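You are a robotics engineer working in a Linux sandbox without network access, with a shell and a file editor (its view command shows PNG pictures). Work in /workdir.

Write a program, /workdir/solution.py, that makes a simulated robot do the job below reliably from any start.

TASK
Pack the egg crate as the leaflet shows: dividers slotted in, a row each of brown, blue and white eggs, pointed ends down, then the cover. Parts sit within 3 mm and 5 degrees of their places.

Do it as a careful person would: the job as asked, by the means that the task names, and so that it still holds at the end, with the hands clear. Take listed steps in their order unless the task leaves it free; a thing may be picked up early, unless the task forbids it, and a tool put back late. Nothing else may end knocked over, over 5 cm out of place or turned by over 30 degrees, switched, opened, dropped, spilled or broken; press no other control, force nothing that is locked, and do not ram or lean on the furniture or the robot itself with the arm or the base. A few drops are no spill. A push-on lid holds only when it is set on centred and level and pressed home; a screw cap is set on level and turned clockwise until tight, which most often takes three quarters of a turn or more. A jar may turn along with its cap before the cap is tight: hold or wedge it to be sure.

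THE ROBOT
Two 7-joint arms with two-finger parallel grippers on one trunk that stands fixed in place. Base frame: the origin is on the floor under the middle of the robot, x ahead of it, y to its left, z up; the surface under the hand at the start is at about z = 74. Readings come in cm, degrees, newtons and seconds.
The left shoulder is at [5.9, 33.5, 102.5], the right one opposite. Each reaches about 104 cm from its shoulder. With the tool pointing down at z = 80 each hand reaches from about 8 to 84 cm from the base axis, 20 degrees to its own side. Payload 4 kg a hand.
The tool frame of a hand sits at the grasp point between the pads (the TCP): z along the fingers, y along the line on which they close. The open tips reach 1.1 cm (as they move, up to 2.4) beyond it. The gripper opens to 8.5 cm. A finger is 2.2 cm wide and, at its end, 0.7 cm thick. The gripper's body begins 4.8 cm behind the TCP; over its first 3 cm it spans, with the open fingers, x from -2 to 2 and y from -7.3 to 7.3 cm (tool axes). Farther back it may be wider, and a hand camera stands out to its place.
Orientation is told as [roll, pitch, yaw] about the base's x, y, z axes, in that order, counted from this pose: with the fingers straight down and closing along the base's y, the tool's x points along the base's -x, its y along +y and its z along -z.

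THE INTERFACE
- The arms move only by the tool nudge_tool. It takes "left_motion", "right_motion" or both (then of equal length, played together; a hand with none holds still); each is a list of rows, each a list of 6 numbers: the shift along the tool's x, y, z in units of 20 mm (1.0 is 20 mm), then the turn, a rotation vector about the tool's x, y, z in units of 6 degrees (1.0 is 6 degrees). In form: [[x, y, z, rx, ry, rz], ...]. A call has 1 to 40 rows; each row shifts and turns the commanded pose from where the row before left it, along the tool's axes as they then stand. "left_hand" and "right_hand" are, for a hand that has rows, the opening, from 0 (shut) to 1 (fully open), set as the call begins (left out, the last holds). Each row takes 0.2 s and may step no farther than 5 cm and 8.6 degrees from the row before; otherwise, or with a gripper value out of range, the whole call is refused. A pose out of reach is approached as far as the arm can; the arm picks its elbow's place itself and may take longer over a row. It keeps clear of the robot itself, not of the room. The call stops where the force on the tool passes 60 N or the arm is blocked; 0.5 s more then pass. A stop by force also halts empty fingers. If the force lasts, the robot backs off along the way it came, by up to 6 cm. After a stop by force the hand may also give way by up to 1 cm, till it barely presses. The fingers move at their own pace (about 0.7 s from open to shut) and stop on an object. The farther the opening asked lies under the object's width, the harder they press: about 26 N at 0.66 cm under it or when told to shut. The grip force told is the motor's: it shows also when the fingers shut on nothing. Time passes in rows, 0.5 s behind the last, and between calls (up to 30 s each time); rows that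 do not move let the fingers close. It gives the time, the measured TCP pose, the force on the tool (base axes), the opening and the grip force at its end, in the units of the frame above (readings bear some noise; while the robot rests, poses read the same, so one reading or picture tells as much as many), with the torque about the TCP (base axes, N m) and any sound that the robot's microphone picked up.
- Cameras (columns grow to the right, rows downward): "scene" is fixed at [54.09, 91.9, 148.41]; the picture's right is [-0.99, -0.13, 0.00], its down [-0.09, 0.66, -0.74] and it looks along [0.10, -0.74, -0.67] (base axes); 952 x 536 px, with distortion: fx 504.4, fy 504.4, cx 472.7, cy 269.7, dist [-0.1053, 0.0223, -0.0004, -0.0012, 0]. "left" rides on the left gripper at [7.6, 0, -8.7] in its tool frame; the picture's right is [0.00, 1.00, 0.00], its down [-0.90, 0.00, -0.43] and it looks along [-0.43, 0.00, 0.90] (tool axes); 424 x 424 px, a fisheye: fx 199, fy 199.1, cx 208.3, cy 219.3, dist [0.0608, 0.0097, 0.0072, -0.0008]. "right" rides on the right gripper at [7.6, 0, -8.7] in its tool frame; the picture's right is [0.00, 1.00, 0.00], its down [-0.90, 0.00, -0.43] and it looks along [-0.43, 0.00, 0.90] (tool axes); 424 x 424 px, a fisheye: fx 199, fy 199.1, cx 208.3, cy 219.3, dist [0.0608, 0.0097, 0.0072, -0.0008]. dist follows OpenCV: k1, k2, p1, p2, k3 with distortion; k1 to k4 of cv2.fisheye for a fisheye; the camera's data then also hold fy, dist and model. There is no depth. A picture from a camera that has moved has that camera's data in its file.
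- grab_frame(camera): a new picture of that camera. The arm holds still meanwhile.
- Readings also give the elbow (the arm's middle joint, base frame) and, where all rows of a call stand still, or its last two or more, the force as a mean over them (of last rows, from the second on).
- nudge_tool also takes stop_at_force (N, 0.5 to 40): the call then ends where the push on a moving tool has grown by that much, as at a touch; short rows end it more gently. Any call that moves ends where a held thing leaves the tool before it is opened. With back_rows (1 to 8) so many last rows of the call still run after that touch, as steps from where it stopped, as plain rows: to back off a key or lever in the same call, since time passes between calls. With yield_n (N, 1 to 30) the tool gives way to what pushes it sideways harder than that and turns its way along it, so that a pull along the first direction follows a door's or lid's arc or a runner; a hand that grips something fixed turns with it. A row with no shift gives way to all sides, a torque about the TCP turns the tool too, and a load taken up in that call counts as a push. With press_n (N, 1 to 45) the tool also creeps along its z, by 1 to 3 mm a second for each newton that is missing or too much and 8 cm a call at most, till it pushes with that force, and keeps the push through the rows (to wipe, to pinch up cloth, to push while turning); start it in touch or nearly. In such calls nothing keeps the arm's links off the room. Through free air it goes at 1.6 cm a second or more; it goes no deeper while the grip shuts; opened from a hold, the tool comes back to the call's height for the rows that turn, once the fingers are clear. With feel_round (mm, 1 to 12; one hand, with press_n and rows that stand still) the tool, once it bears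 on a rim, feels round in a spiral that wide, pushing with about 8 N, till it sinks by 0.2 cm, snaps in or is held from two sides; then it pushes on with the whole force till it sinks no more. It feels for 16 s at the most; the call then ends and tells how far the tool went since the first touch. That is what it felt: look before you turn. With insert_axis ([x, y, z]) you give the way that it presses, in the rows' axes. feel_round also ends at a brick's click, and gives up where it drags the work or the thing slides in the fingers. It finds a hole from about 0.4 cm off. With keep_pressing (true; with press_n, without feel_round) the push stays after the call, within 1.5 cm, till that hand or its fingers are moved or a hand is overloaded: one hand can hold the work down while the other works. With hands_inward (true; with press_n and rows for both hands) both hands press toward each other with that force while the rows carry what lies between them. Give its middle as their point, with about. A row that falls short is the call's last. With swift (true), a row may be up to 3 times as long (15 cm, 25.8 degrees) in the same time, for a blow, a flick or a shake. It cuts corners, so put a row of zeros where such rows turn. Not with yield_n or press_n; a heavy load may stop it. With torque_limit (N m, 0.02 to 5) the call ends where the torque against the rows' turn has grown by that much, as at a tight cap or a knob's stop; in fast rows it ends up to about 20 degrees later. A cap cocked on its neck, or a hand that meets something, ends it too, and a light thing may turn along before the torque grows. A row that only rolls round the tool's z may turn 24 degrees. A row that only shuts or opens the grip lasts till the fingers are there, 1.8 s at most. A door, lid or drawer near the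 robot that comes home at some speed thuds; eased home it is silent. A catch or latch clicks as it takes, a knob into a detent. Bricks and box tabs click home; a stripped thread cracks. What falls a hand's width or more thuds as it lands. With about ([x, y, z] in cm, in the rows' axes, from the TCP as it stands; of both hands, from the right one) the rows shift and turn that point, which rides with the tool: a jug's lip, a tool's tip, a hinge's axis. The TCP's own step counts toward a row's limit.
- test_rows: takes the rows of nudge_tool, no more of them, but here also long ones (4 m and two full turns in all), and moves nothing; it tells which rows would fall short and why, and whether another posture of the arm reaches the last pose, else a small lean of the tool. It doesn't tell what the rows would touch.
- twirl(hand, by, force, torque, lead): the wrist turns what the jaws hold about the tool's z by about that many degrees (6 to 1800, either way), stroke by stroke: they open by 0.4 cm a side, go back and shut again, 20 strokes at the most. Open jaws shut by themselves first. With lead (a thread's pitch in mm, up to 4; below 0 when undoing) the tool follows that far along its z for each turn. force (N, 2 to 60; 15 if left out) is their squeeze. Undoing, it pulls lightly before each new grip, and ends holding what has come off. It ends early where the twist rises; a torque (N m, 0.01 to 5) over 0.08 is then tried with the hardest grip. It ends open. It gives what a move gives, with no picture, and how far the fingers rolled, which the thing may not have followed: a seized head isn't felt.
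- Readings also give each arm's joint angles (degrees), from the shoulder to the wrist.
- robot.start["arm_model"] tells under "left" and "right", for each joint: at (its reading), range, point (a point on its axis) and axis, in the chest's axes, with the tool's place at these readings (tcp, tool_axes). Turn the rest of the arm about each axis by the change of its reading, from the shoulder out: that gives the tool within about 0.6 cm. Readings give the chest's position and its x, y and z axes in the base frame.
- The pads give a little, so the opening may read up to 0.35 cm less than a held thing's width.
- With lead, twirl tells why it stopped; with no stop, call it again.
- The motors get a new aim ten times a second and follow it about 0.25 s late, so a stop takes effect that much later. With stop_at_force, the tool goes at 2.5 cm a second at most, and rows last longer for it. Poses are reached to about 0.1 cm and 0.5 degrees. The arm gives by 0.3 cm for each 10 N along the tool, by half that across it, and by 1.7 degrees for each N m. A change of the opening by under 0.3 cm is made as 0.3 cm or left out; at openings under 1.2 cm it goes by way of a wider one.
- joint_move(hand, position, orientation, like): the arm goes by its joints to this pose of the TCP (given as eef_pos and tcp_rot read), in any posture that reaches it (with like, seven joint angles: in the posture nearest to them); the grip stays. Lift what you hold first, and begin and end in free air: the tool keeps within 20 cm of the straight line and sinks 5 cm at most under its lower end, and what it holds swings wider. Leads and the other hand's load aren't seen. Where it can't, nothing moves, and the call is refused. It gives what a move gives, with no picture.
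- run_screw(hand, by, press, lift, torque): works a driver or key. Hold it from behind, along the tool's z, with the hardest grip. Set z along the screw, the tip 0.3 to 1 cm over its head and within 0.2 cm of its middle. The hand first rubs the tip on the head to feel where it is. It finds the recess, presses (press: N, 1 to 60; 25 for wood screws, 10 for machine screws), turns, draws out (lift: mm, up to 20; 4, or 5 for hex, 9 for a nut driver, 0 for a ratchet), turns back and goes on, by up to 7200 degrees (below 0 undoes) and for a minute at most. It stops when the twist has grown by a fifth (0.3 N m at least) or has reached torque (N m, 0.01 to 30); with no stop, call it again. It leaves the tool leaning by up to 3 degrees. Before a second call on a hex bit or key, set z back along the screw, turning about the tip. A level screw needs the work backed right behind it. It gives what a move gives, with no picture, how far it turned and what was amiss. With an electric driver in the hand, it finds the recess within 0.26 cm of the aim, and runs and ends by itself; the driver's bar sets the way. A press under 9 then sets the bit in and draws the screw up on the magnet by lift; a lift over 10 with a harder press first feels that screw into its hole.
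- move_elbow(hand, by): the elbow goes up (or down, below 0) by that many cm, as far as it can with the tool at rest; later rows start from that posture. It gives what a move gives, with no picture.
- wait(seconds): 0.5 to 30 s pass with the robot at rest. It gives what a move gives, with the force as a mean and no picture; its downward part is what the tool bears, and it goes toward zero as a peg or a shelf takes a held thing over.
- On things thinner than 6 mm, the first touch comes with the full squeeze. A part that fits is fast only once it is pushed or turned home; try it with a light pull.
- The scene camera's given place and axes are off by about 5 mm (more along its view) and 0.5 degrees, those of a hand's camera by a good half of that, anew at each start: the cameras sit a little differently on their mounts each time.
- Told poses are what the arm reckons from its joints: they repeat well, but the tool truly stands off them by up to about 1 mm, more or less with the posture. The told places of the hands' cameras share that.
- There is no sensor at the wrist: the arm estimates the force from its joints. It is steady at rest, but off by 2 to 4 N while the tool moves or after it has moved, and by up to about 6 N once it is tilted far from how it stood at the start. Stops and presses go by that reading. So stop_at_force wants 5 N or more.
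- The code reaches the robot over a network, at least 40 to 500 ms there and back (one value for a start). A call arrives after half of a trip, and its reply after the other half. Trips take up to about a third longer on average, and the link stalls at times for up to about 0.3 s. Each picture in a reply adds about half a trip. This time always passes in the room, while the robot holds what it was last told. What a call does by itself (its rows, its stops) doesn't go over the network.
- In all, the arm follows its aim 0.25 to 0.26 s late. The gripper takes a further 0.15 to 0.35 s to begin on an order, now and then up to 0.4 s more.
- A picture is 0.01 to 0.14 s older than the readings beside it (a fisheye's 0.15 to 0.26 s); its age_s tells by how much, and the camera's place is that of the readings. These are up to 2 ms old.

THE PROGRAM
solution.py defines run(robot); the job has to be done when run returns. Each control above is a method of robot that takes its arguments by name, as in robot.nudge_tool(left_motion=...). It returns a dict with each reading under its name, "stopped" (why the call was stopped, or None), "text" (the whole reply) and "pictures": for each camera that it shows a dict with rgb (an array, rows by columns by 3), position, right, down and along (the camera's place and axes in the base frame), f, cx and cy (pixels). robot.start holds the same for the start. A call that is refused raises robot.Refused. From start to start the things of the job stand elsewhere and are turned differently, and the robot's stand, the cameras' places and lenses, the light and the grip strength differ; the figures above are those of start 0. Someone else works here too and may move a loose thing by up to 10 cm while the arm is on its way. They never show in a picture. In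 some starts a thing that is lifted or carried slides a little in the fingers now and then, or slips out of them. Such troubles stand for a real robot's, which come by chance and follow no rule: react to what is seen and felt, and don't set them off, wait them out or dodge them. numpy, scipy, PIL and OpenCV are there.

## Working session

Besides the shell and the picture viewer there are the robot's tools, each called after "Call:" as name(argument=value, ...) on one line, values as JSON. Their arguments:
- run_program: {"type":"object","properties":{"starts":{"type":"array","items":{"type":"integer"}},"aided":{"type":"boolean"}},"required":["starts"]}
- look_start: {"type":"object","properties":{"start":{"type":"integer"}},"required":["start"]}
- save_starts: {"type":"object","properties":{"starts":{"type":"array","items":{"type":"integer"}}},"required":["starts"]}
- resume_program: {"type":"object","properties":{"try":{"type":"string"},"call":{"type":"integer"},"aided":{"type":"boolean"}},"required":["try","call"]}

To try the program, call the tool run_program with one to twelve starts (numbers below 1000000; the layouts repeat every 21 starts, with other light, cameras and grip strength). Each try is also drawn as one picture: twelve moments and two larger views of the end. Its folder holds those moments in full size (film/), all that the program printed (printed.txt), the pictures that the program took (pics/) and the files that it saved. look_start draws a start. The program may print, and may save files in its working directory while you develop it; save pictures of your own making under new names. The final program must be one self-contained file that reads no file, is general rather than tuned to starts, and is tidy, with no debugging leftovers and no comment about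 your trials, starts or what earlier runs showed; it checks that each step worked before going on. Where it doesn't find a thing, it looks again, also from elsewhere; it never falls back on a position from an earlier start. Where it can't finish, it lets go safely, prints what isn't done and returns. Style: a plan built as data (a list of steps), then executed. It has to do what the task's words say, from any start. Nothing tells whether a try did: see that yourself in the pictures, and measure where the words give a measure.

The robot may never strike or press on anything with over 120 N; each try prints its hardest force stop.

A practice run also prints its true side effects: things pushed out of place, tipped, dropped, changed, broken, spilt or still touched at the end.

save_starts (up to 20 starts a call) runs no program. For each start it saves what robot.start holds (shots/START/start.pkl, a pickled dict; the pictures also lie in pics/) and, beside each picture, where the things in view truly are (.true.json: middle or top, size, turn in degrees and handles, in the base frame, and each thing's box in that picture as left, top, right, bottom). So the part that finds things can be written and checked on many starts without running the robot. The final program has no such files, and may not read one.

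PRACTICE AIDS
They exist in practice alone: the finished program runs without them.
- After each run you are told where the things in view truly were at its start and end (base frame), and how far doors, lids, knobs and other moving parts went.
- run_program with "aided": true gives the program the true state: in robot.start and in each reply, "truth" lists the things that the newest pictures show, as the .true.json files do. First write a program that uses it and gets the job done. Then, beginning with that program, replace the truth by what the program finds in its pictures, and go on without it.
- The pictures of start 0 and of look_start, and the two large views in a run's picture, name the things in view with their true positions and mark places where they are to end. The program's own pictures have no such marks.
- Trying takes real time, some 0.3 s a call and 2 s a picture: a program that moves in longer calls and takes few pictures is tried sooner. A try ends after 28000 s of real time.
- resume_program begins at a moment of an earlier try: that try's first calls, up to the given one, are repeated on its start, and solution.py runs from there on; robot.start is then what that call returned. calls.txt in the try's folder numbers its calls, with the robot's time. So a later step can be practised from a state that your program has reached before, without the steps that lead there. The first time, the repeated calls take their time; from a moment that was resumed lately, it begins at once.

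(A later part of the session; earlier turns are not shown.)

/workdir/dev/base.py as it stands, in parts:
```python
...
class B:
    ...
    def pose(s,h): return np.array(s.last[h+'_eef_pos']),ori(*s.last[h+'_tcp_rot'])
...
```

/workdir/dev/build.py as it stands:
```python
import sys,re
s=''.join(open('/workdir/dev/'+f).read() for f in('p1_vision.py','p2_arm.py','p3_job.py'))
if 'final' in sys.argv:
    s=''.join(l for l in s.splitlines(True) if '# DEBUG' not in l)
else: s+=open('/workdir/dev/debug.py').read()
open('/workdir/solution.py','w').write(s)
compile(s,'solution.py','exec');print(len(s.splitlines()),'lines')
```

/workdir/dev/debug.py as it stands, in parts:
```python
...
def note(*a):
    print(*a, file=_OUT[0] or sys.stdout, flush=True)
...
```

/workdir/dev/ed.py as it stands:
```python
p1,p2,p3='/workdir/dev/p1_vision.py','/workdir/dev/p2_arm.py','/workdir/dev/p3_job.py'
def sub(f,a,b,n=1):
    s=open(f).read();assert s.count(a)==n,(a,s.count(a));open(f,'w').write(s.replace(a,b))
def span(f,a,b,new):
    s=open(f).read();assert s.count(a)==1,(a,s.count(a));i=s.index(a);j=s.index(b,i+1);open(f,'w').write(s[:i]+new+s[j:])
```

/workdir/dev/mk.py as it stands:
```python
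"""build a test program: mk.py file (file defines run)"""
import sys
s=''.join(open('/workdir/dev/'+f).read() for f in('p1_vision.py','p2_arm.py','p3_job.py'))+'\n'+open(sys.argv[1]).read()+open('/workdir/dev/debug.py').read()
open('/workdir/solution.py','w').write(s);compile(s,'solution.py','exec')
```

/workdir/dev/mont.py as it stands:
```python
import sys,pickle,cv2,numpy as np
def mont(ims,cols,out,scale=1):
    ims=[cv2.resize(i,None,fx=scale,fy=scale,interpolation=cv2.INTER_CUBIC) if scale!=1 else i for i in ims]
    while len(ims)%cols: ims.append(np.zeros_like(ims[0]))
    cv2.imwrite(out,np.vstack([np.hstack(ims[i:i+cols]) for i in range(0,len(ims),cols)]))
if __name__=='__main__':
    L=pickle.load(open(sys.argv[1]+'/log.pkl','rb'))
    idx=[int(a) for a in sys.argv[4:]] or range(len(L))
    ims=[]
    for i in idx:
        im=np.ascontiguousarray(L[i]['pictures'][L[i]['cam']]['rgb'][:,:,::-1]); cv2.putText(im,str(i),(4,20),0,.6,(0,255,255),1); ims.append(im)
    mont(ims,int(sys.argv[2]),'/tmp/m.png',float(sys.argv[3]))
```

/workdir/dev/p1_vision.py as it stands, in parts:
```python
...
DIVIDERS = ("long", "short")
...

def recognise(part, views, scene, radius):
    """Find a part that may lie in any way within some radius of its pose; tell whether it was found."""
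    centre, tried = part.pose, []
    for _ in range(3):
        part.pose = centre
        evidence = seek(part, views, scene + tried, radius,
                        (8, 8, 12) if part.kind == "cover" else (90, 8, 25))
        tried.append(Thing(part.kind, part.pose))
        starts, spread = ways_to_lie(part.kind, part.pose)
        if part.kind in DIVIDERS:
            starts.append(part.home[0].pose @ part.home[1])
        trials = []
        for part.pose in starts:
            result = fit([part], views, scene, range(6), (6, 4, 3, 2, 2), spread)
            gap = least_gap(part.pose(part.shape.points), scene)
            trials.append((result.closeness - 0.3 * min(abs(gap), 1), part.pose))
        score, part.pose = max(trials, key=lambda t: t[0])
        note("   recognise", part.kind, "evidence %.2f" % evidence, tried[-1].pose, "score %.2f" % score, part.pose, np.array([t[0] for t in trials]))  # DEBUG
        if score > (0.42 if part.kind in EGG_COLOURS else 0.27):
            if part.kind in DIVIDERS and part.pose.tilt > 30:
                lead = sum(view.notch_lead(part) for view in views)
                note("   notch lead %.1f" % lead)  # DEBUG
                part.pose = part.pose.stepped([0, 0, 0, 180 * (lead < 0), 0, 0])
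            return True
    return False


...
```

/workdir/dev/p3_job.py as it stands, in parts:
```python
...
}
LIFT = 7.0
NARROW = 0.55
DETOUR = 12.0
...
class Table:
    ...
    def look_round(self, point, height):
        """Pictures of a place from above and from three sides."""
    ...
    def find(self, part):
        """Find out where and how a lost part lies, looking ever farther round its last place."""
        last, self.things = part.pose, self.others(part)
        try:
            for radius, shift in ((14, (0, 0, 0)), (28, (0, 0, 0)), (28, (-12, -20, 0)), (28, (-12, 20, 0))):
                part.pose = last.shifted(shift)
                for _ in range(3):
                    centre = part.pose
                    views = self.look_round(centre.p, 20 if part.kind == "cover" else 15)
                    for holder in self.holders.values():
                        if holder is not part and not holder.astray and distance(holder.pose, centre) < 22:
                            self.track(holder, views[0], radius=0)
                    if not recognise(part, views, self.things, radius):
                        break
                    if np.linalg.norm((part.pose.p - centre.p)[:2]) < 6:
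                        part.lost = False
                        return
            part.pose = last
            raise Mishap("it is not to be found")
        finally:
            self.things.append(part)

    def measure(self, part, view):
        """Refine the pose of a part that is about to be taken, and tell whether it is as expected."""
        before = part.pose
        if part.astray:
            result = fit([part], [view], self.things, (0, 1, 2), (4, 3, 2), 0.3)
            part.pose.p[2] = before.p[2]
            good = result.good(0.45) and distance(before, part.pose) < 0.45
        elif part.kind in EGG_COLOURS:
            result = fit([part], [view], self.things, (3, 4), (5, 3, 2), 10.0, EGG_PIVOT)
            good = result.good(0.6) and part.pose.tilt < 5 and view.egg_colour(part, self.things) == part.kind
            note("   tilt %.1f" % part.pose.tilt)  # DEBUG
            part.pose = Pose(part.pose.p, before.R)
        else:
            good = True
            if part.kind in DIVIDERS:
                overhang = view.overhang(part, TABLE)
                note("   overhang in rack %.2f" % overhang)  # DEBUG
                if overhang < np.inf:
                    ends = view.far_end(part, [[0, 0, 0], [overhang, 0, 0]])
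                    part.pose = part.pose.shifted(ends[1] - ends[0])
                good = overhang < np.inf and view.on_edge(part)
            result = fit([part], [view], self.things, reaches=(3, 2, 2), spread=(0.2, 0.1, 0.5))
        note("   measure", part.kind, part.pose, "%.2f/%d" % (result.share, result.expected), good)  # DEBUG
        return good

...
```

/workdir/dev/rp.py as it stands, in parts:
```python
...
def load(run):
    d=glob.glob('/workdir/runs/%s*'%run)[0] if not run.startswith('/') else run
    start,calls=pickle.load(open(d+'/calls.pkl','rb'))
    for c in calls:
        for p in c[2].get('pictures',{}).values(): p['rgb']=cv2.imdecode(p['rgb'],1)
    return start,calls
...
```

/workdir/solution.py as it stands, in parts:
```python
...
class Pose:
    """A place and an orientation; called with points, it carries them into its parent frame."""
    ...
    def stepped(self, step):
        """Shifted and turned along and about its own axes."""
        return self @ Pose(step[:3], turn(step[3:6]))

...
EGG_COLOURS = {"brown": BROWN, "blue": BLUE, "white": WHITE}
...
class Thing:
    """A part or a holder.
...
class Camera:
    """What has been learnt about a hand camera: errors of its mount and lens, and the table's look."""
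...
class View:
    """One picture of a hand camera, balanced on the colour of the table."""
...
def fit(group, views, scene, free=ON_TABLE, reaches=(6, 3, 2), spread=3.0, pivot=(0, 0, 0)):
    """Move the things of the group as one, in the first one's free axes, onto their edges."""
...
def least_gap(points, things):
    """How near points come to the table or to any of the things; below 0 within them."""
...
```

```bash
cd /workdir; cat > dev/u6.py <<'EOF'
import sys,pickle,numpy as np
sys.path.insert(0,'/workdir');sys.path.insert(0,'/workdir/dev')
import solution as S
from solution import *
from mont import mont
for run in (7,8,16):
    V,cam,things=pickle.load(open('/workdir/runs/023_start%d/low.pkl'%run,'rb'))
    c=Camera();c.__dict__.update(cam)
    views=[View(p,c,Pose(tp,tR),8.5) for p,tp,tR in V]
    T=[Thing(k,Pose(p,R)) for k,p,R in things]
    if run==7: mont([np.ascontiguousarray(v.picture['rgb'][:,:,::-1]) for v in views],5,'/tmp/m.png',0.9)
    print('run',run)
    for egg in [t for t in T if t.kind in EGG_COLOURS]:
        scene=[t for t in T if t is not egg];p0=egg.pose;row=[]
        for sel in (views[:4],views[:4]+[views[4]],views[:4]+[views[4],views[6]],[views[4],views[6]]):
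            res=[]
            for start in (p0,p0.stepped([0,0,-.5,180,0,0])):
                egg.pose=start
                r=fit([egg],sel,scene,range(6),(6,4,3,2,2),(2,2,2,40,40,.1))
                gap=least_gap(egg.pose(egg.shape.points),scene)
                res.append((r.closeness,gap,egg.pose.tilt))
            row.append('%.2f/%.2f g%+.2f/%+.2f t%2.0f/%3.0f'%(res[0][0],res[1][0],res[0][1],res[1][1],res[0][2],res[1][2]))
        egg.pose=p0
        print('%5s'%egg.kind,' | '.join(row))
EOF
python3 dev/u6.py
```

```text
run 7
white 0.85/0.69 g-0.04/+0.01 t 2/175 | 0.76/0.64 g-0.01/+0.01 t 3/176 | 0.71/0.59 g-0.02/+0.00 t 3/175 | 0.76/0.59 g-0.08/-0.05 t 1/174
brown 0.78/0.62 g-0.02/+0.00 t 1/178 | 0.73/0.59 g-0.02/+0.00 t 2/177 | 0.68/0.55 g-0.02/+0.00 t 2/177 | 0.60/0.56 g-0.07/-0.06 t 1/178
 blue 0.82/0.69 g+0.03/+0.00 t 0/179 | 0.75/0.63 g-0.03/+0.00 t 3/178 | 0.67/0.57 g-0.00/+0.00 t 0/177 | 0.46/0.52 g-0.02/-0.09 t 1/173
brown 0.72/0.70 g-0.03/+0.00 t 1/178 | 0.66/0.56 g-0.04/+0.00 t 2/177 | 0.58/0.53 g-0.03/+0.00 t 1/178 | 0.56/0.56 g-0.20/-0.12 t11/174
 blue 0.84/0.68 g-0.04/+0.00 t 4/173 | 0.76/0.63 g-0.03/+0.01 t 4/173 | 0.73/0.59 g-0.04/+0.00 t 4/173 | 0.77/0.59 g-0.07/-0.09 t 1/174
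white 0.81/0.71 g-0.04/+0.00 t 3/175 | 0.75/0.64 g-0.04/+0.00 t 3/174 | 0.73/0.60 g-0.05/+0.00 t 4/174 | 0.68/0.50 g-0.08/-0.08 t 3/172
brown 0.75/0.65 g-0.03/+0.00 t 2/176 | 0.66/0.55 g-0.04/+0.00 t 2/176 | 0.69/0.57 g-0.04/+0.00 t 3/175 | 0.52/0.43 g-0.03/-0.10 t 4/172
white 0.68/0.59 g-0.02/+0.00 t 4/172 | 0.64/0.52 g-0.04/-0.02 t 4/172 | 0.63/0.52 g-0.01/+0.00 t 4/173 | 0.55/0.45 g-0.03/-0.07 t 4/175
brown 0.78/0.59 g-0.05/+0.00 t 3/174 | 0.74/0.56 g-0.05/-0.01 t 3/173 | 0.68/0.53 g-0.05/-0.03 t 3/173 | 0.56/0.47 g-0.13/-0.19 t 3/170
 blue 0.81/0.62 g-0.04/-0.01 t 3/174 | 0.77/0.57 g-0.05/-0.02 t 4/173 | 0.77/0.58 g-0.05/-0.04 t 4/173 | 0.70/0.49 g-0.06/-0.07 t 3/171
white 0.75/0.61 g-0.04/+0.00 t 4/172 | 0.70/0.57 g-0.04/-0.03 t 4/171 | 0.74/0.58 g-0.04/-0.03 t 4/171 | 0.64/0.51 g-0.04/-0.06 t 5/169
 blue 0.74/0.55 g-0.02/+0.00 t 2/174 | 0.69/0.48 g-0.01/+0.00 t 1/174 | 0.69/0.51 g-0.01/+0.00 t 3/173 | 0.63/0.50 g-0.01/+0.00 t 5/172
run 8
white 0.65/0.57 g-0.01/-0.02 t 0/176 | 0.69/0.61 g-0.03/-0.00 t 0/177 | 0.70/0.59 g-0.02/-0.01 t 1/175 | 0.76/0.58 g-0.06/-0.03 t 2/172
brown 0.58/0.56 g-0.06/+0.00 t 2/172 | 0.58/0.52 g-0.03/+0.02 t 2/180 | 0.57/0.54 g-0.03/+0.00 t 2/176 | 0.66/0.51 g-0.04/-0.00 t 3/176
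 blue 0.70/0.66 g-0.04/+0.05 t 1/178 | 0.65/0.59 g-0.08/+0.00 t 2/178 | 0.63/0.59 g-0.01/+0.00 t 0/177 | 0.54/0.50 g+0.02/-0.02 t 1/176
brown 0.68/0.67 g-0.06/+0.00 t 2/177 | 0.62/0.53 g-0.09/+0.00 t 3/177 | 0.59/0.55 g-0.05/+0.00 t 3/177 | 0.61/0.52 g-0.07/-0.07 t 5/174
 blue 0.66/0.59 g-0.02/-0.01 t 2/173 | 0.70/0.59 g+0.02/+0.00 t 1/175 | 0.70/0.59 g+0.02/-0.02 t 1/174 | 0.76/0.57 g-0.02/-0.03 t 0/175
white 0.68/0.59 g-0.05/-0.00 t 2/175 | 0.68/0.60 g-0.09/-0.03 t 3/174 | 0.70/0.58 g-0.07/-0.02 t 3/174 | 0.72/0.55 g-0.06/-0.04 t 3/172
brown 0.63/0.62 g-0.07/+0.00 t 2/176 | 0.60/0.57 g-0.08/-0.00 t 3/176 | 0.62/0.59 g-0.05/+0.00 t 2/176 | 0.61/0.48 g-0.03/-0.03 t 2/174
white 0.64/0.62 g-0.08/-0.01 t 3/173 | 0.63/0.57 g-0.10/-0.03 t 4/173 | 0.62/0.57 g-0.06/-0.01 t 4/173 | 0.67/0.50 g-0.05/-0.05 t 3/172
brown 0.66/0.55 g-0.03/-0.04 t 2/174 | 0.67/0.54 g-0.03/-0.05 t 2/174 | 0.66/0.54 g-0.02/-0.06 t 2/174 | 0.64/0.46 g-0.07/-0.10 t 2/174
 blue 0.68/0.56 g-0.07/-0.03 t 4/173 | 0.70/0.56 g-0.07/-0.04 t 4/172 | 0.71/0.56 g-0.05/-0.03 t 3/172 | 0.73/0.54 g+0.02/-0.03 t 1/170
white 0.66/0.59 g-0.07/-0.04 t 4/173 | 0.66/0.58 g-0.08/-0.05 t 4/172 | 0.68/0.58 g-0.06/-0.05 t 4/172 | 0.74/0.54 g-0.07/-0.07 t 5/170
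 blue 0.63/0.57 g-0.03/-0.02 t 2/172 | 0.64/0.55 g-0.02/-0.04 t 2/173 | 0.67/0.55 g-0.05/-0.03 t 2/173 | 0.74/0.55 g-0.06/-0.05 t 3/172
run 16
white 0.81/0.71 g-0.12/-0.05 t 3/174 | 0.82/0.71 g-0.10/-0.04 t 2/175 | 0.77/0.66 g-0.09/-0.04 t 2/174 | 0.75/0.54 g-0.05/-0.04 t 4/170
brown 0.75/0.63 g-0.07/+0.00 t 2/177 | 0.78/0.64 g-0.04/+0.00 t 2/178 | 0.73/0.57 g-0.03/-0.00 t 2/178 | 0.67/0.53 g-0.01/-0.03 t 2/176
 blue 0.87/0.78 g-0.04/+0.00 t 1/177 | 0.82/0.71 g-0.01/+0.00 t 1/179 | 0.71/0.65 g-0.01/+0.00 t 2/178 | 0.68/0.51 g-0.02/+0.00 t 2/175
brown 0.75/0.71 g-0.04/+0.02 t 1/179 | 0.75/0.61 g-0.03/-0.01 t 1/179 | 0.66/0.57 g-0.01/+0.06 t 1/179 | 0.70/0.54 g-0.06/-0.07 t 0/179
 blue 0.76/0.65 g-0.10/-0.05 t 4/171 | 0.79/0.64 g-0.10/-0.05 t 5/171 | 0.75/0.60 g-0.09/-0.06 t 5/171 | 0.75/0.54 g-0.06/-0.08 t 6/169
white 0.81/0.71 g-0.08/-0.01 t 3/175 | 0.79/0.68 g-0.08/-0.01 t 4/173 | 0.72/0.60 g-0.08/-0.02 t 5/173 | 0.61/0.48 g-0.08/-0.09 t 9/168
brown 0.73/0.62 g-0.05/+0.00 t 2/175 | 0.73/0.56 g-0.05/-0.00 t 2/176 | 0.65/0.56 g-0.08/-0.01 t 3/175 | 0.74/0.54 g-0.08/-0.09 t 3/173
white 0.83/0.73 g-0.07/+0.00 t 4/174 | 0.82/0.63 g-0.08/+0.00 t 4/173 | 0.70/0.60 g-0.06/+0.00 t 5/173 | 0.78/0.57 g-0.02/-0.04 t 1/176
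brown 0.69/0.53 g-0.09/-0.07 t 5/171 | 0.67/0.45 g-0.11/-0.10 t 3/176 | 0.63/0.44 g-0.10/-0.13 t 3/176 | 0.64/0.50 g-0.05/-0.13 t 1/175
 blue 0.77/0.66 g-0.07/-0.03 t 5/173 | 0.75/0.61 g-0.09/-0.04 t 6/172 | 0.70/0.56 g-0.07/-0.04 t 6/172 | 0.72/0.49 g-0.09/-0.10 t 3/173
white 0.80/0.65 g-0.07/-0.02 t 6/172 | 0.79/0.61 g-0.07/-0.04 t 6/171 | 0.71/0.57 g-0.05/-0.04 t 6/170 | 0.72/0.50 g-0.06/-0.08 t 4/170
 blue 0.79/0.68 g-0.08/-0.04 t 5/171 | 0.78/0.63 g-0.10/-0.05 t 6/170 | 0.69/0.57 g-0.06/-0.05 t 5/170 | 0.75/0.57 g-0.02/-0.06 t 2/173
```

View /tmp/m.png

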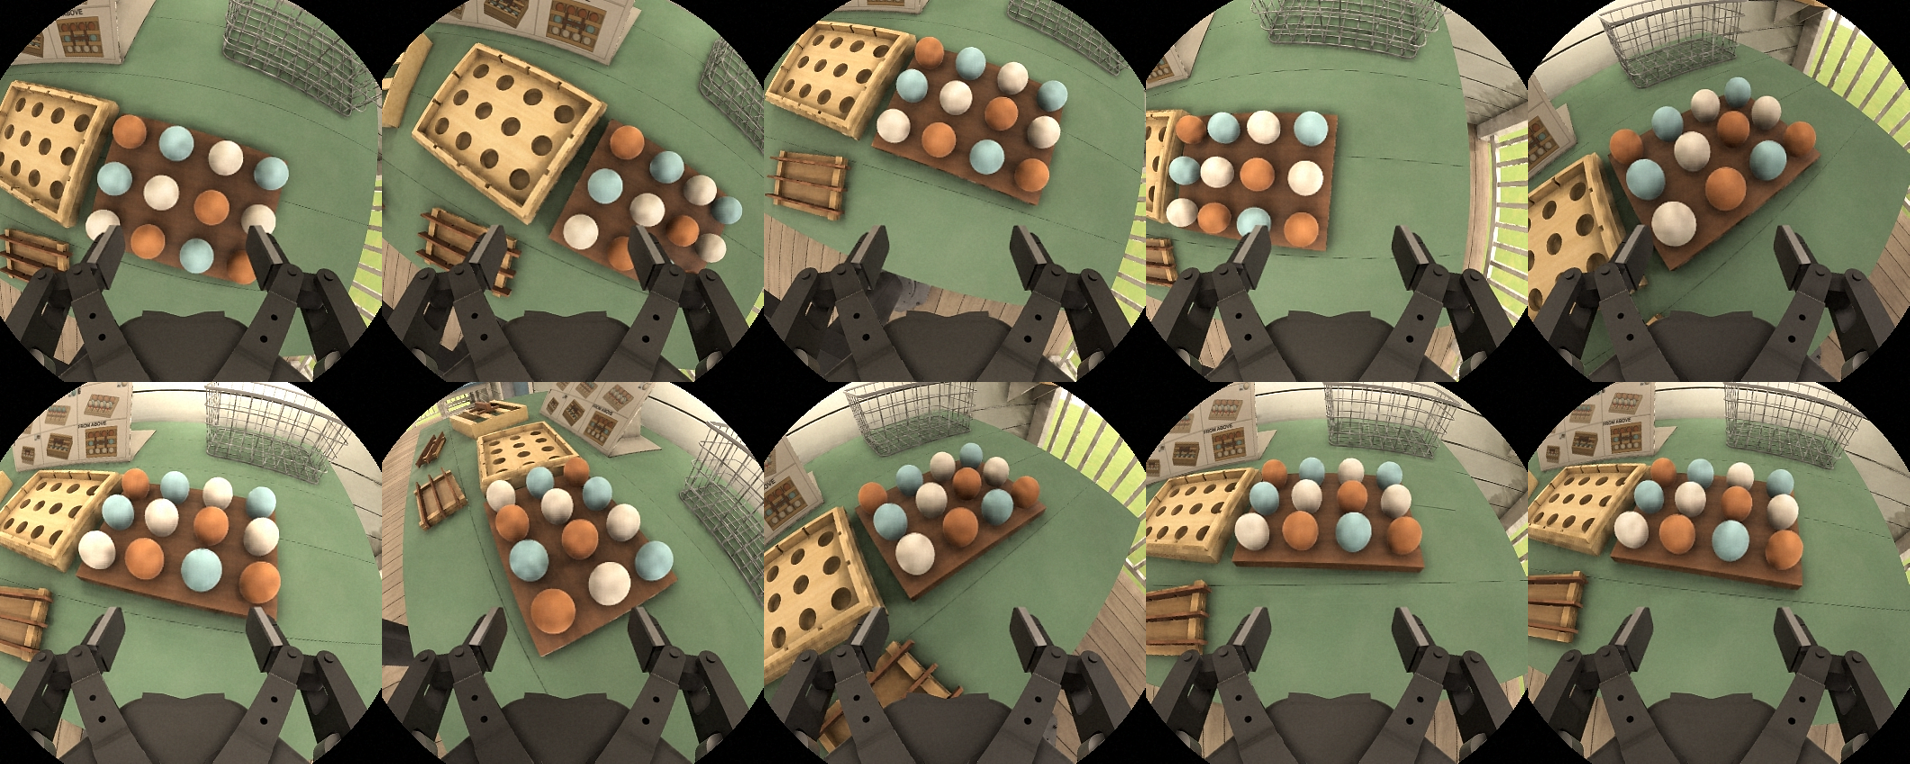

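```bash
cd /workdir; cat > dev/u7.py <<'EOF'
import sys,pickle,numpy as np
sys.path.insert(0,'/workdir');sys.path.insert(0,'/workdir/dev')
from solution import *
out={}
for run in (7,8,16):
    V,cam,things=pickle.load(open('/workdir/runs/023_start%d/low.pkl'%run,'rb'))
    c=Camera();c.__dict__.update(cam)
    views=[View(p,c,Pose(tp,tR),8.5) for p,tp,tR in V]
    T=[Thing(k,Pose(p,R)) for k,p,R in things]
    for egg in [t for t in T if t.kind in EGG_COLOURS]:
        scene=[t for t in T if t is not egg];p0=egg.pose;row=[]
        for v in views:
            res=[]
            for start in (p0,p0.stepped([0,0,-.35,180,0,0])):
                egg.pose=start
                r=fit([egg],[v],scene,(0,1,2),(4,2,2),(1,1,1))
                res.append(r.closeness)
            d=v.eye.p-p0.p
            out.setdefault(egg.kind,[]).append((np.degrees(np.arcsin(d[2]/np.linalg.norm(d))),np.linalg.norm(d),res[0]-res[1],res[0]))
            row.append(res[0]-res[1])
        egg.pose=p0
        if egg.kind=='brown': print(run,egg.kind,np.array(row),'%.2f'%np.mean(row[:4]))
for k,a in out.items():
    a=np.array(a)
    for lo,hi in((25,40),(40,50),(50,58),(58,66),(66,90)):
        s=a[(a[:,0]>=lo)&(a[:,0]<hi)]
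        print(k,lo,hi,len(s),'dist %.0f lead %.3f sd %.3f  wrong %d'%(s[:,1].mean(),s[:,2].mean(),s[:,2].std(),(s[:,2]<0).sum()))
EOF
python3 dev/u7.py
```

```text
7 brown [0.07 0.06 0.07 0.15 0.16 0.21 0.31 0.21 0.21 0.21] 0.09
7 brown [-0.01  0.    0.11  0.02  0.19  0.22  0.06  0.23  0.21  0.19] 0.03
7 brown [0.01 0.17 0.13 0.12 0.27 0.27 0.27 0.27 0.26 0.2 ] 0.11
7 brown [0.18 0.12 0.18 0.22 0.26 0.2  0.09 0.35 0.25 0.23] 0.18
8 brown [ 0.09 -0.07  0.05  0.12  0.16  0.18  0.17  0.21  0.19  0.27] 0.05
8 brown [0.03 0.   0.12 0.04 0.24 0.22 0.03 0.17 0.17 0.19] 0.05
8 brown [0.01 0.21 0.13 0.16 0.25 0.22 0.25 0.29 0.25 0.2 ] 0.13
8 brown [0.16 0.1  0.21 0.22 0.27 0.14 0.11 0.27 0.19 0.13] 0.17
16 brown [-0.02  0.06  0.12  0.15  0.17  0.19  0.25  0.18  0.23  0.27] 0.08
16 brown [-0.    0.    0.09 -0.04  0.22  0.17  0.05  0.22  0.2   0.22] 0.01
16 brown [0.03 0.09 0.15 0.1  0.23 0.2  0.16 0.2  0.14 0.22] 0.09
16 brown [0.12 0.15 0.13 0.19 0.23 0.25 0.14 0.11 0.16 0.15] 0.15
white 25 40 35 dist 30 lead 0.284 sd 0.032  wrong 0
white 40 50 36 dist 26 lead 0.234 sd 0.047  wrong 0
white 50 58 13 dist 24 lead 0.194 sd 0.023  wrong 0
white 58 66 20 dist 24 lead 0.130 sd 0.039  wrong 1
white 66 90 16 dist 22 lead 0.062 sd 0.057  wrong 1
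brown 25 40 28 dist 30 lead 0.209 sd 0.063  wrong 0
brown 40 50 34 dist 26 lead 0.197 sd 0.070  wrong 0
brown 50 58 16 dist 23 lead 0.187 sd 0.045  wrong 0
brown 58 66 24 dist 23 lead 0.118 sd 0.068  wrong 3
brown 66 90 18 dist 22 lead 0.047 sd 0.040  wrong 2
blue 25 40 40 dist 31 lead 0.254 sd 0.048  wrong 0
blue 40 50 30 dist 27 lead 0.241 sd 0.036  wrong 0
blue 50 58 20 dist 24 lead 0.170 sd 0.081  wrong 0
blue 58 66 12 dist 23 lead 0.136 sd 0.040  wrong 0
blue 66 90 18 dist 23 lead 0.072 sd 0.033  wrong 1
```

View /workdir/start0/pics/000_scene.png

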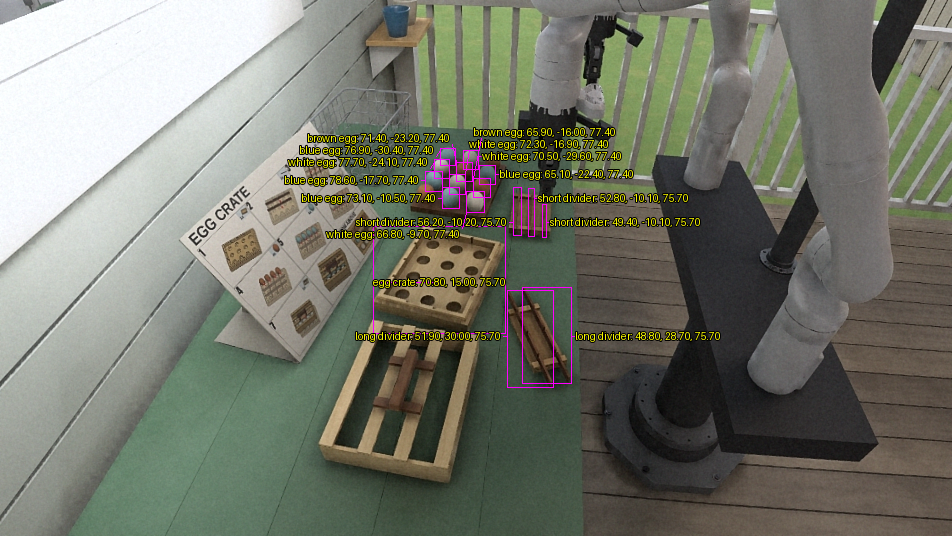

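```bash
cd /workdir; ls shots | head -50 | tr '\n' ' '; python3 - <<'EOF'
import sys;sys.path.insert(0,'dev')
import cv2,glob
from mont import mont
ims=[cv2.imread(glob.glob('shots/%d/pics/*scene.png'%s)[0])[60:480,150:800] for s in (1,2,4,5,7,11,12,15,18)]
mont(ims,3,'/tmp/m.png',0.9)
EOF
```

```text
0 1 10 11 12 13 14 15 16 17 18 19 2 20 21 22 23 24 25 26 27 28 29 3 30 31 32 33 34 35 36 37 38 39 4 5 6 7 8 9 
```

View /tmp/m.png

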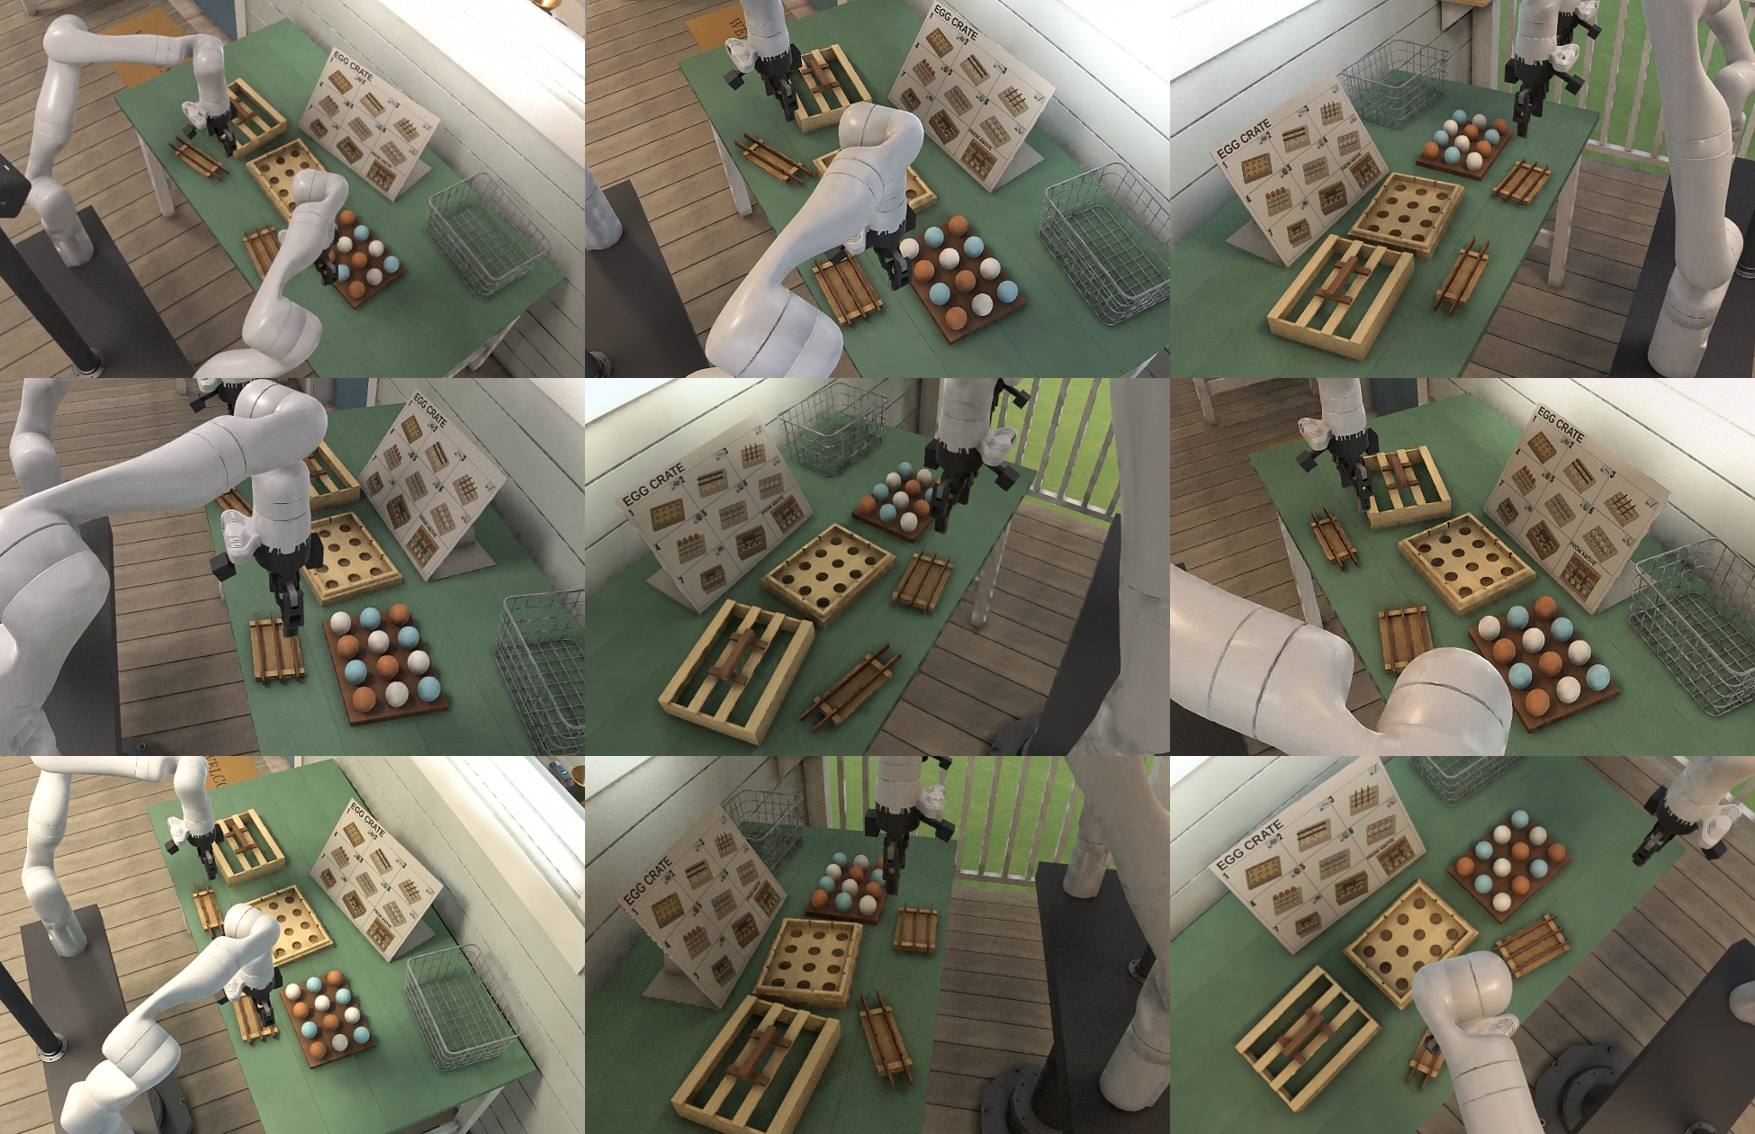

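```bash
cd /workdir; python3 - <<'EOF'
import sys;sys.path.insert(0,'dev')
from ed import *
sub(p1,'''def recognise(part, views, scene, radius):''','''def settle_ends(egg, views, scene):
    """Tell an egg's blunt end from its pointed one by the shape of its outline in each picture."""
    poses = [egg.pose, egg.pose.stepped([0, 0, -0.4, 180, 0, 0])]
    scores = [sum(fit([Thing(egg.kind, pose)], [view], scene, (0, 1, 2), (4, 2, 2), 1.0).closeness
                  for view in views) for pose in poses]
    note("   ends lead %.2f" % (scores[0] - scores[1]))  # DEBUG
    if scores[1] > scores[0]:
        egg.pose = poses[1]
        fit([egg], views, scene, range(5), (4, 3, 2, 2), (2, 2, 2, 20, 20))


def recognise(part, views, scene, radius):''')
sub(p1,'''            if part.kind in DIVIDERS and part.pose.tilt > 30:
                lead''','''            if part.kind in EGG_COLOURS:
                settle_ends(part, views, scene)
            elif part.kind in DIVIDERS and part.pose.tilt > 30:
                lead''')
sub(p3,'''self.look_round(centre.p, 20 if part.kind == "cover" else 15)''','''self.look_round(centre.p, SEARCH_HEIGHT[part.kind])''')
sub(p3,'''LIFT = 7.0
''','''SEARCH_HEIGHT = {"cover": 20, **dict.fromkeys(DIVIDERS, 15), **dict.fromkeys(EGG_COLOURS, 12)}
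LIFT = 7.0
''')
EOF
python3 dev/build.py; grep -n "option\|PRINT\|stopped\|recognise\|measure \|drag" runs/022_start9/notes.txt | cut -c1-230 | tail -60
```

```text
1853 lines
359:   measure brown <64.13 -26.02 77.76 y35.5 t0.0> 1.00/64 True
369:   !! call 325 t=577.3 stopped: stopped in row 10 (right hand): the force on the tool changed by as much as was asked; the commanded pose now lies on the row's line, as far along as the tool got
385:PRINT brown egg 4: it does not sit well
387:   option 10.54 right turn 180 grip 0.0 <-0.50 0.00 1.49 y0.0 t145.0> (4.85, True) <73.66 5.54 79.23 y97.5 t144.5>
389:   measure brown <73.91 6.11 77.75 y91.3 t9.0> 1.00/64 True
390:   !! call 341 t=607.2 stopped: stopped in row 8 (right hand): the force on the tool changed by as much as was asked; the commanded pose now lies on the row's line, as far along as the tool got
391:PRINT brown egg 4: the fingers met something
398:   recognise brown evidence 0.69 <73.97 5.95 77.62 y161.2 t40.6> score 0.64 <73.87 6.05 77.78 y0.5 t7.7> [0.64 0.61 0.38 0.62 0.35 0.39 0.31 0.33 0.23 0.37 0.37 0.33]
400:   option 11.44 left turn 285 grip 0.7 <-0.62 0.00 1.44 y0.0 t140.0> (4.85, True) <73.52 6.68 79.18 y-80.8 t136.2>
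402:   measure brown <73.83 5.99 77.78 y-74.8 t7.7> 1.00/63 True
403:   !! call 357 t=636.9 stopped: stopped in row 7 (left hand): the force on the tool changed by as much as was asked; the commanded pose now lies on the row's line, as far along as the tool got
404:PRINT brown egg 4: the fingers met something
411:   recognise brown evidence 0.70 <73.76 5.85 77.52 y-31.4 t33.7> score 0.67 <73.86 6.06 77.83 y0.1 t10.0> [0.67 0.62 0.4  0.65 0.34 0.35 0.33 0.23 0.55 0.35 0.35 0.32]
413:   option 11.04 right turn 90 grip 0.7 <-0.62 0.00 1.44 y0.0 t140.0> (4.85, True) <73.62 5.40 79.24 y98.8 t137.7>
415:   measure brown <73.92 6.10 77.83 y90.4 t10.0> 1.00/64 True
416:   !! call 372 t=666.4 stopped: stopped in row 7 (right hand): the force on the tool changed by as much as was asked; the commanded pose now lies on the row's line, as far along as the tool got
417:PRINT brown egg 4: the fingers met something
424:   recognise brown evidence 0.68 <73.76 5.94 77.59 y146.3 t47.6> score 0.61 <73.88 6.06 77.81 y0.3 t10.2> [0.61 0.59 0.4  0.61 0.3  0.3  0.33 0.28 0.51 0.33 0.33 0.38]
426:   option 10.93 left turn 270 grip 0.0 <-0.50 0.00 1.49 y0.0 t145.0> (4.85, True) <73.61 6.53 79.29 y-96.6 t144.4>
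428:   measure brown <73.86 6.05 77.81 y-89.6 t10.2> 1.00/64 True
429:   !! call 388 t=697.0 stopped: stopped in row 7 (left hand): the force on the tool changed by as much as was asked; the commanded pose now lies on the row's line, as far along as the tool got
430:PRINT brown egg 4: the fingers met something
437:   recognise brown evidence 0.69 <73.96 5.85 77.60 y-43.2 t69.1> score 0.64 <73.87 6.06 77.79 y0.1 t9.0> [0.64 0.61 0.4  0.28 0.35 0.38 0.29 0.22 0.27 0.37 0.34 0.34]
439:   option 10.99 left turn 285 grip 0.0 <-0.50 0.00 1.49 y0.0 t145.0> (4.85, True) <73.51 6.50 79.26 y-81.1 t143.3>
441:   measure brown <73.87 6.02 77.79 y-74.8 t9.0> 1.00/64 True
442:   !! call 402 t=721.9 stopped: stopped in row 7 (left hand): the force on the tool changed by as much as was asked; the commanded pose now lies on the row's line, as far along as the tool got
443:PRINT brown egg 4: the fingers met something
450:   recognise brown evidence 0.69 <73.89 5.94 77.73 y-47.0 t117.8> score 0.61 <73.87 6.07 77.82 y0.1 t9.5> [0.61 0.58 0.41 0.61 0.31 0.37 0.33 0.33 0.28 0.36 0.34 0.38]
452:   option 12.06 left turn 270 grip 1.4 <-0.31 0.00 1.54 y0.0 t152.0> (4.85, True) <73.62 6.34 79.35 y-94.5 t151.9>
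454:   measure brown <73.88 6.01 77.82 y-89.6 t9.5> 1.00/64 True
455:   !! call 416 t=746.5 stopped: stopped in row 7 (left hand): the force on the tool changed by as much as was asked; the commanded pose now lies on the row's line, as far along as the tool got
456:PRINT brown egg 4: the fingers met something
463:   recognise brown evidence 0.69 <73.70 5.85 77.56 y-33.9 t53.1> score 0.61 <73.87 6.04 77.81 y73.1 t4.7> [0.59 0.59 0.4  0.61 0.35 0.36 0.35 0.23 0.29 0.39 0.33 0.34]
465:   option 9.54 right turn 330 grip 0.0 <-0.50 0.00 1.49 y0.0 t145.0> (4.85, True) <73.39 5.70 79.27 y45.6 t141.6>
467:   measure brown <73.99 6.10 77.81 y43.1 t4.7> 0.98/64 True
491:PRINT brown egg 4: it does not sit well
493:   option 9.15 right turn 135 grip 0.0 <-0.50 0.00 1.49 y0.0 t145.0> (4.85, True) <73.46 5.70 79.23 y48.1 t142.2>
495:   measure brown <74.05 6.13 77.76 y46.3 t3.7> 0.92/64 True
520:   option 3.11 left turn 60 grip 0.0 <-0.50 0.00 1.49 y0.0 t145.0> (5.5, True) <68.20 -6.09 79.26 y-24.5 t145.0>
524:   measure blue <68.35 -6.26 77.77 y-24.3 t0.0> 1.00/64 True
550:PRINT blue egg 3: it does not sit well
552:   drag 1.1 [-0.8  -1.39  0.  ] left <68.33 11.86 82.56 y-15.0 t175.0> <68.53 11.81 77.71 y-87.6 t17.8>
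553:   !! call 507 t=908.6 stopped: stopped in row 7 (left hand): the force on the tool changed by as much as was asked; the commanded pose now lies on the row's line, as far along as the tool got
554:   dragged <67.74 10.42 82.44 y-14.9 t174.2> [0.1 2.2 6.8]
561:   recognise blue evidence 0.77 <68.41 11.41 78.43 y-90.5 t26.5> score 0.62 <68.35 11.49 77.87 y-71.7 t1.9> [0.62 0.51 0.62 0.62 0.61 0.62 0.62 0.48 0.43 0.44 0.53 0.36]
563:   option 8.70 right turn 120 grip 2.1 <-0.75 0.00 1.38 y0.0 t135.0> (5.5, True) <67.90 10.95 79.27 y47.2 t136.6>
565:   measure blue <68.52 11.53 77.87 y48.3 t1.9> 1.00/64 True
591:   option 3.71 left turn 60 grip 0.0 <-0.50 0.00 1.49 y0.0 t145.0> (5.5, True) <74.92 -11.81 79.26 y-24.3 t145.0>
595:   measure blue <75.41 -12.03 77.77 y-24.3 t0.0> 1.00/64 True
622:PRINT blue egg 4: it does not sit well
630:   recognise blue evidence 0.76 <68.13 5.46 78.37 y-102.3 t151.0> score 0.73 <67.91 5.70 77.84 y-74.6 t25.1> [0.72 0.66 0.64 0.65 0.31 0.29 0.73 0.39 0.64 0.66 0.37 0.38]
632:   drag 1.1 [ 0.8  -1.39  0.  ] left <67.73 5.80 82.67 y-30.0 t175.0> <67.91 5.70 77.84 y-74.6 t25.1>
633:   dragged <68.51 4.35 82.56 y-30.0 t175.0> [-0.8  2.3  7.5]
641:   recognise blue evidence 0.76 <68.26 4.84 77.92 y-113.4 t123.7> score 0.73 <68.11 5.21 77.75 y-1.8 t33.1> [0.73 0.61 0.72 0.65 0.33 0.33 0.73 0.38 0.39 0.37 0.2  0.32]
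643:   drag 1.1 [0.8  1.39 0.  ] left <67.93 5.31 82.54 y-30.0 t175.0> <68.11 5.21 77.75 y-1.8 t33.1>
644:   dragged <68.82 6.60 82.44 y-30.0 t174.6> [-0.2 -1.3  6.2]
652:   recognise blue evidence 0.76 <68.41 5.37 78.26 y65.5 t32.4> score 0.70 <68.32 5.64 77.88 y-0.1 t11.1> [0.7  0.63 0.7  0.69 0.29 0.31 0.7  0.42 0.58 0.43 0.33 0.32]
654:   option 8.54 right turn 45 grip 0.0 <-0.50 0.00 1.49 y0.0 t145.0> (4.85, True) <67.81 5.06 79.25 y43.5 t134.0>
656:   measure blue <68.44 5.68 77.88 y45.2 t11.1> 1.00/64 True
682:PRINT The crate is packed.
```

```bash
cd /workdir; cat dev/u5.py; grep -n "agree crate" runs/022_start9/notes.txt | sed -n '40,42p' | cut -c1-150; sed -n 380,386p runs/022_start9/notes.txt | cut -c1-150; cat dev/sab.py dev/x_sab.py
```

```text
from u1 import *
S.note=lambda *a:None
import collections
m,j=make(int(sys.argv[1]));rng=np.random.default_rng(1);cnt=collections.Counter();T=0
done=0
for k in range(24):
    m,j=make(int(sys.argv[1]));n=int(rng.integers(7,18));fill(j,n)
    st=S.PLAN[int(rng.integers(5,n))];p=j.seated[st.name];lean=rng.choice([15,30,42,55,75,90]);az=rng.uniform(0,360)
    R=S.turn([0,0,az])@S.turn([lean,0,0]);c=(j.crate.pose@st.seat).p
    off=R[:,2]*(1,1,0)*1.23*(1 if lean<50 else .7 if lean<60 else .3)
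    p.pose=S.Pose(c+off+[0,0,0 if lean<50 else -.16 if lean<60 else 0.1],R);p.astray=True;p.on=None
    t=time.time();c=j.choose_grip(p,j.crate.pose@st.seat);T=time.time()-t
    r=None
    if c:
        arm,angle,grip,opening,direct=c
        p.pose=p.pose@S.flat_pose([0,0,0],angle);arm.held=p;arm.held_pose=grip.pose.inverse();arm.width=grip.width;arm.aim=p.pose@grip.pose
        if not direct:
            try: r='rest %.0f'%j.choose_rest(arm)[1].tilt
            except S.Mishap as e: r=str(e)
    print(n,st.name,lean,'%.0f'%az,c and (c[0].side,'%.1f'%c[2].cost,'%.2f'%c[2].width,c[4]),r,'%.1fs'%T)
75:   agree crate <67.85 19.52 74.00 y-88.6 t0.0> 0.39/407 bare 0.02
76:   agree crate <62.18 14.23 74.00 y-88.6 t0.0> 0.24/552 bare 0.21
93:   agree crate <68.34 14.34 73.97 y-88.7 t0.0> 0.96/397 bare 0.00
   agree crate <68.29 14.28 73.97 y-88.6 t0.0> 0.78/1223 bare 0.00
   sits brown t1.2 0.81/237 0.54
   sits brown t1.4 0.81/229 0.55
   sits brown t1.5 0.83/235 0.54
   sits brown t9.0 0.82/227 0.51
PRINT brown egg 4: it does not sit well
STEP brown egg 4
"""sab.py SEED 'a:b (steps deleted)' 'wanted dict' 'lo,hi' -> solution.py with practice drops"""
import sys,subprocess
s=open('/workdir/dev/x_sab.py').read()+'''
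SEED = %s
_plain = run
def run(robot):
    del PLAN[%s]
    sabotage(robot, %s, (%s))
    _plain(robot)
'''%tuple(sys.argv[1:5])
open('/tmp/x_test.py','w').write(s);subprocess.run(['python3','/workdir/dev/mk.py','/tmp/x_test.py'])
_line_up = Job.line_up
def sabotage(robot, wanted, spread):
    """wanted: {kind: [numbers of careful carries of that kind at which to drop]}"""
    rng = np.random.default_rng(int(robot.start["pictures"]["scene"]["rgb"].astype(int).sum()) + SEED)
    count = Counter()
    def line_up(s, arm, holder, seat, careful):
        kind = arm.held.kind
        if careful and arm.pose.p[2] > 81 and distance(arm.pose, holder.pose @ seat) > 14:
            count[kind] += 1
            if count[kind] in wanted.get(kind, ()): _DROP[0] = max(rng.uniform(*spread), 0)
        return _line_up(s, arm, holder, seat, careful)
    Job.line_up = line_up
```

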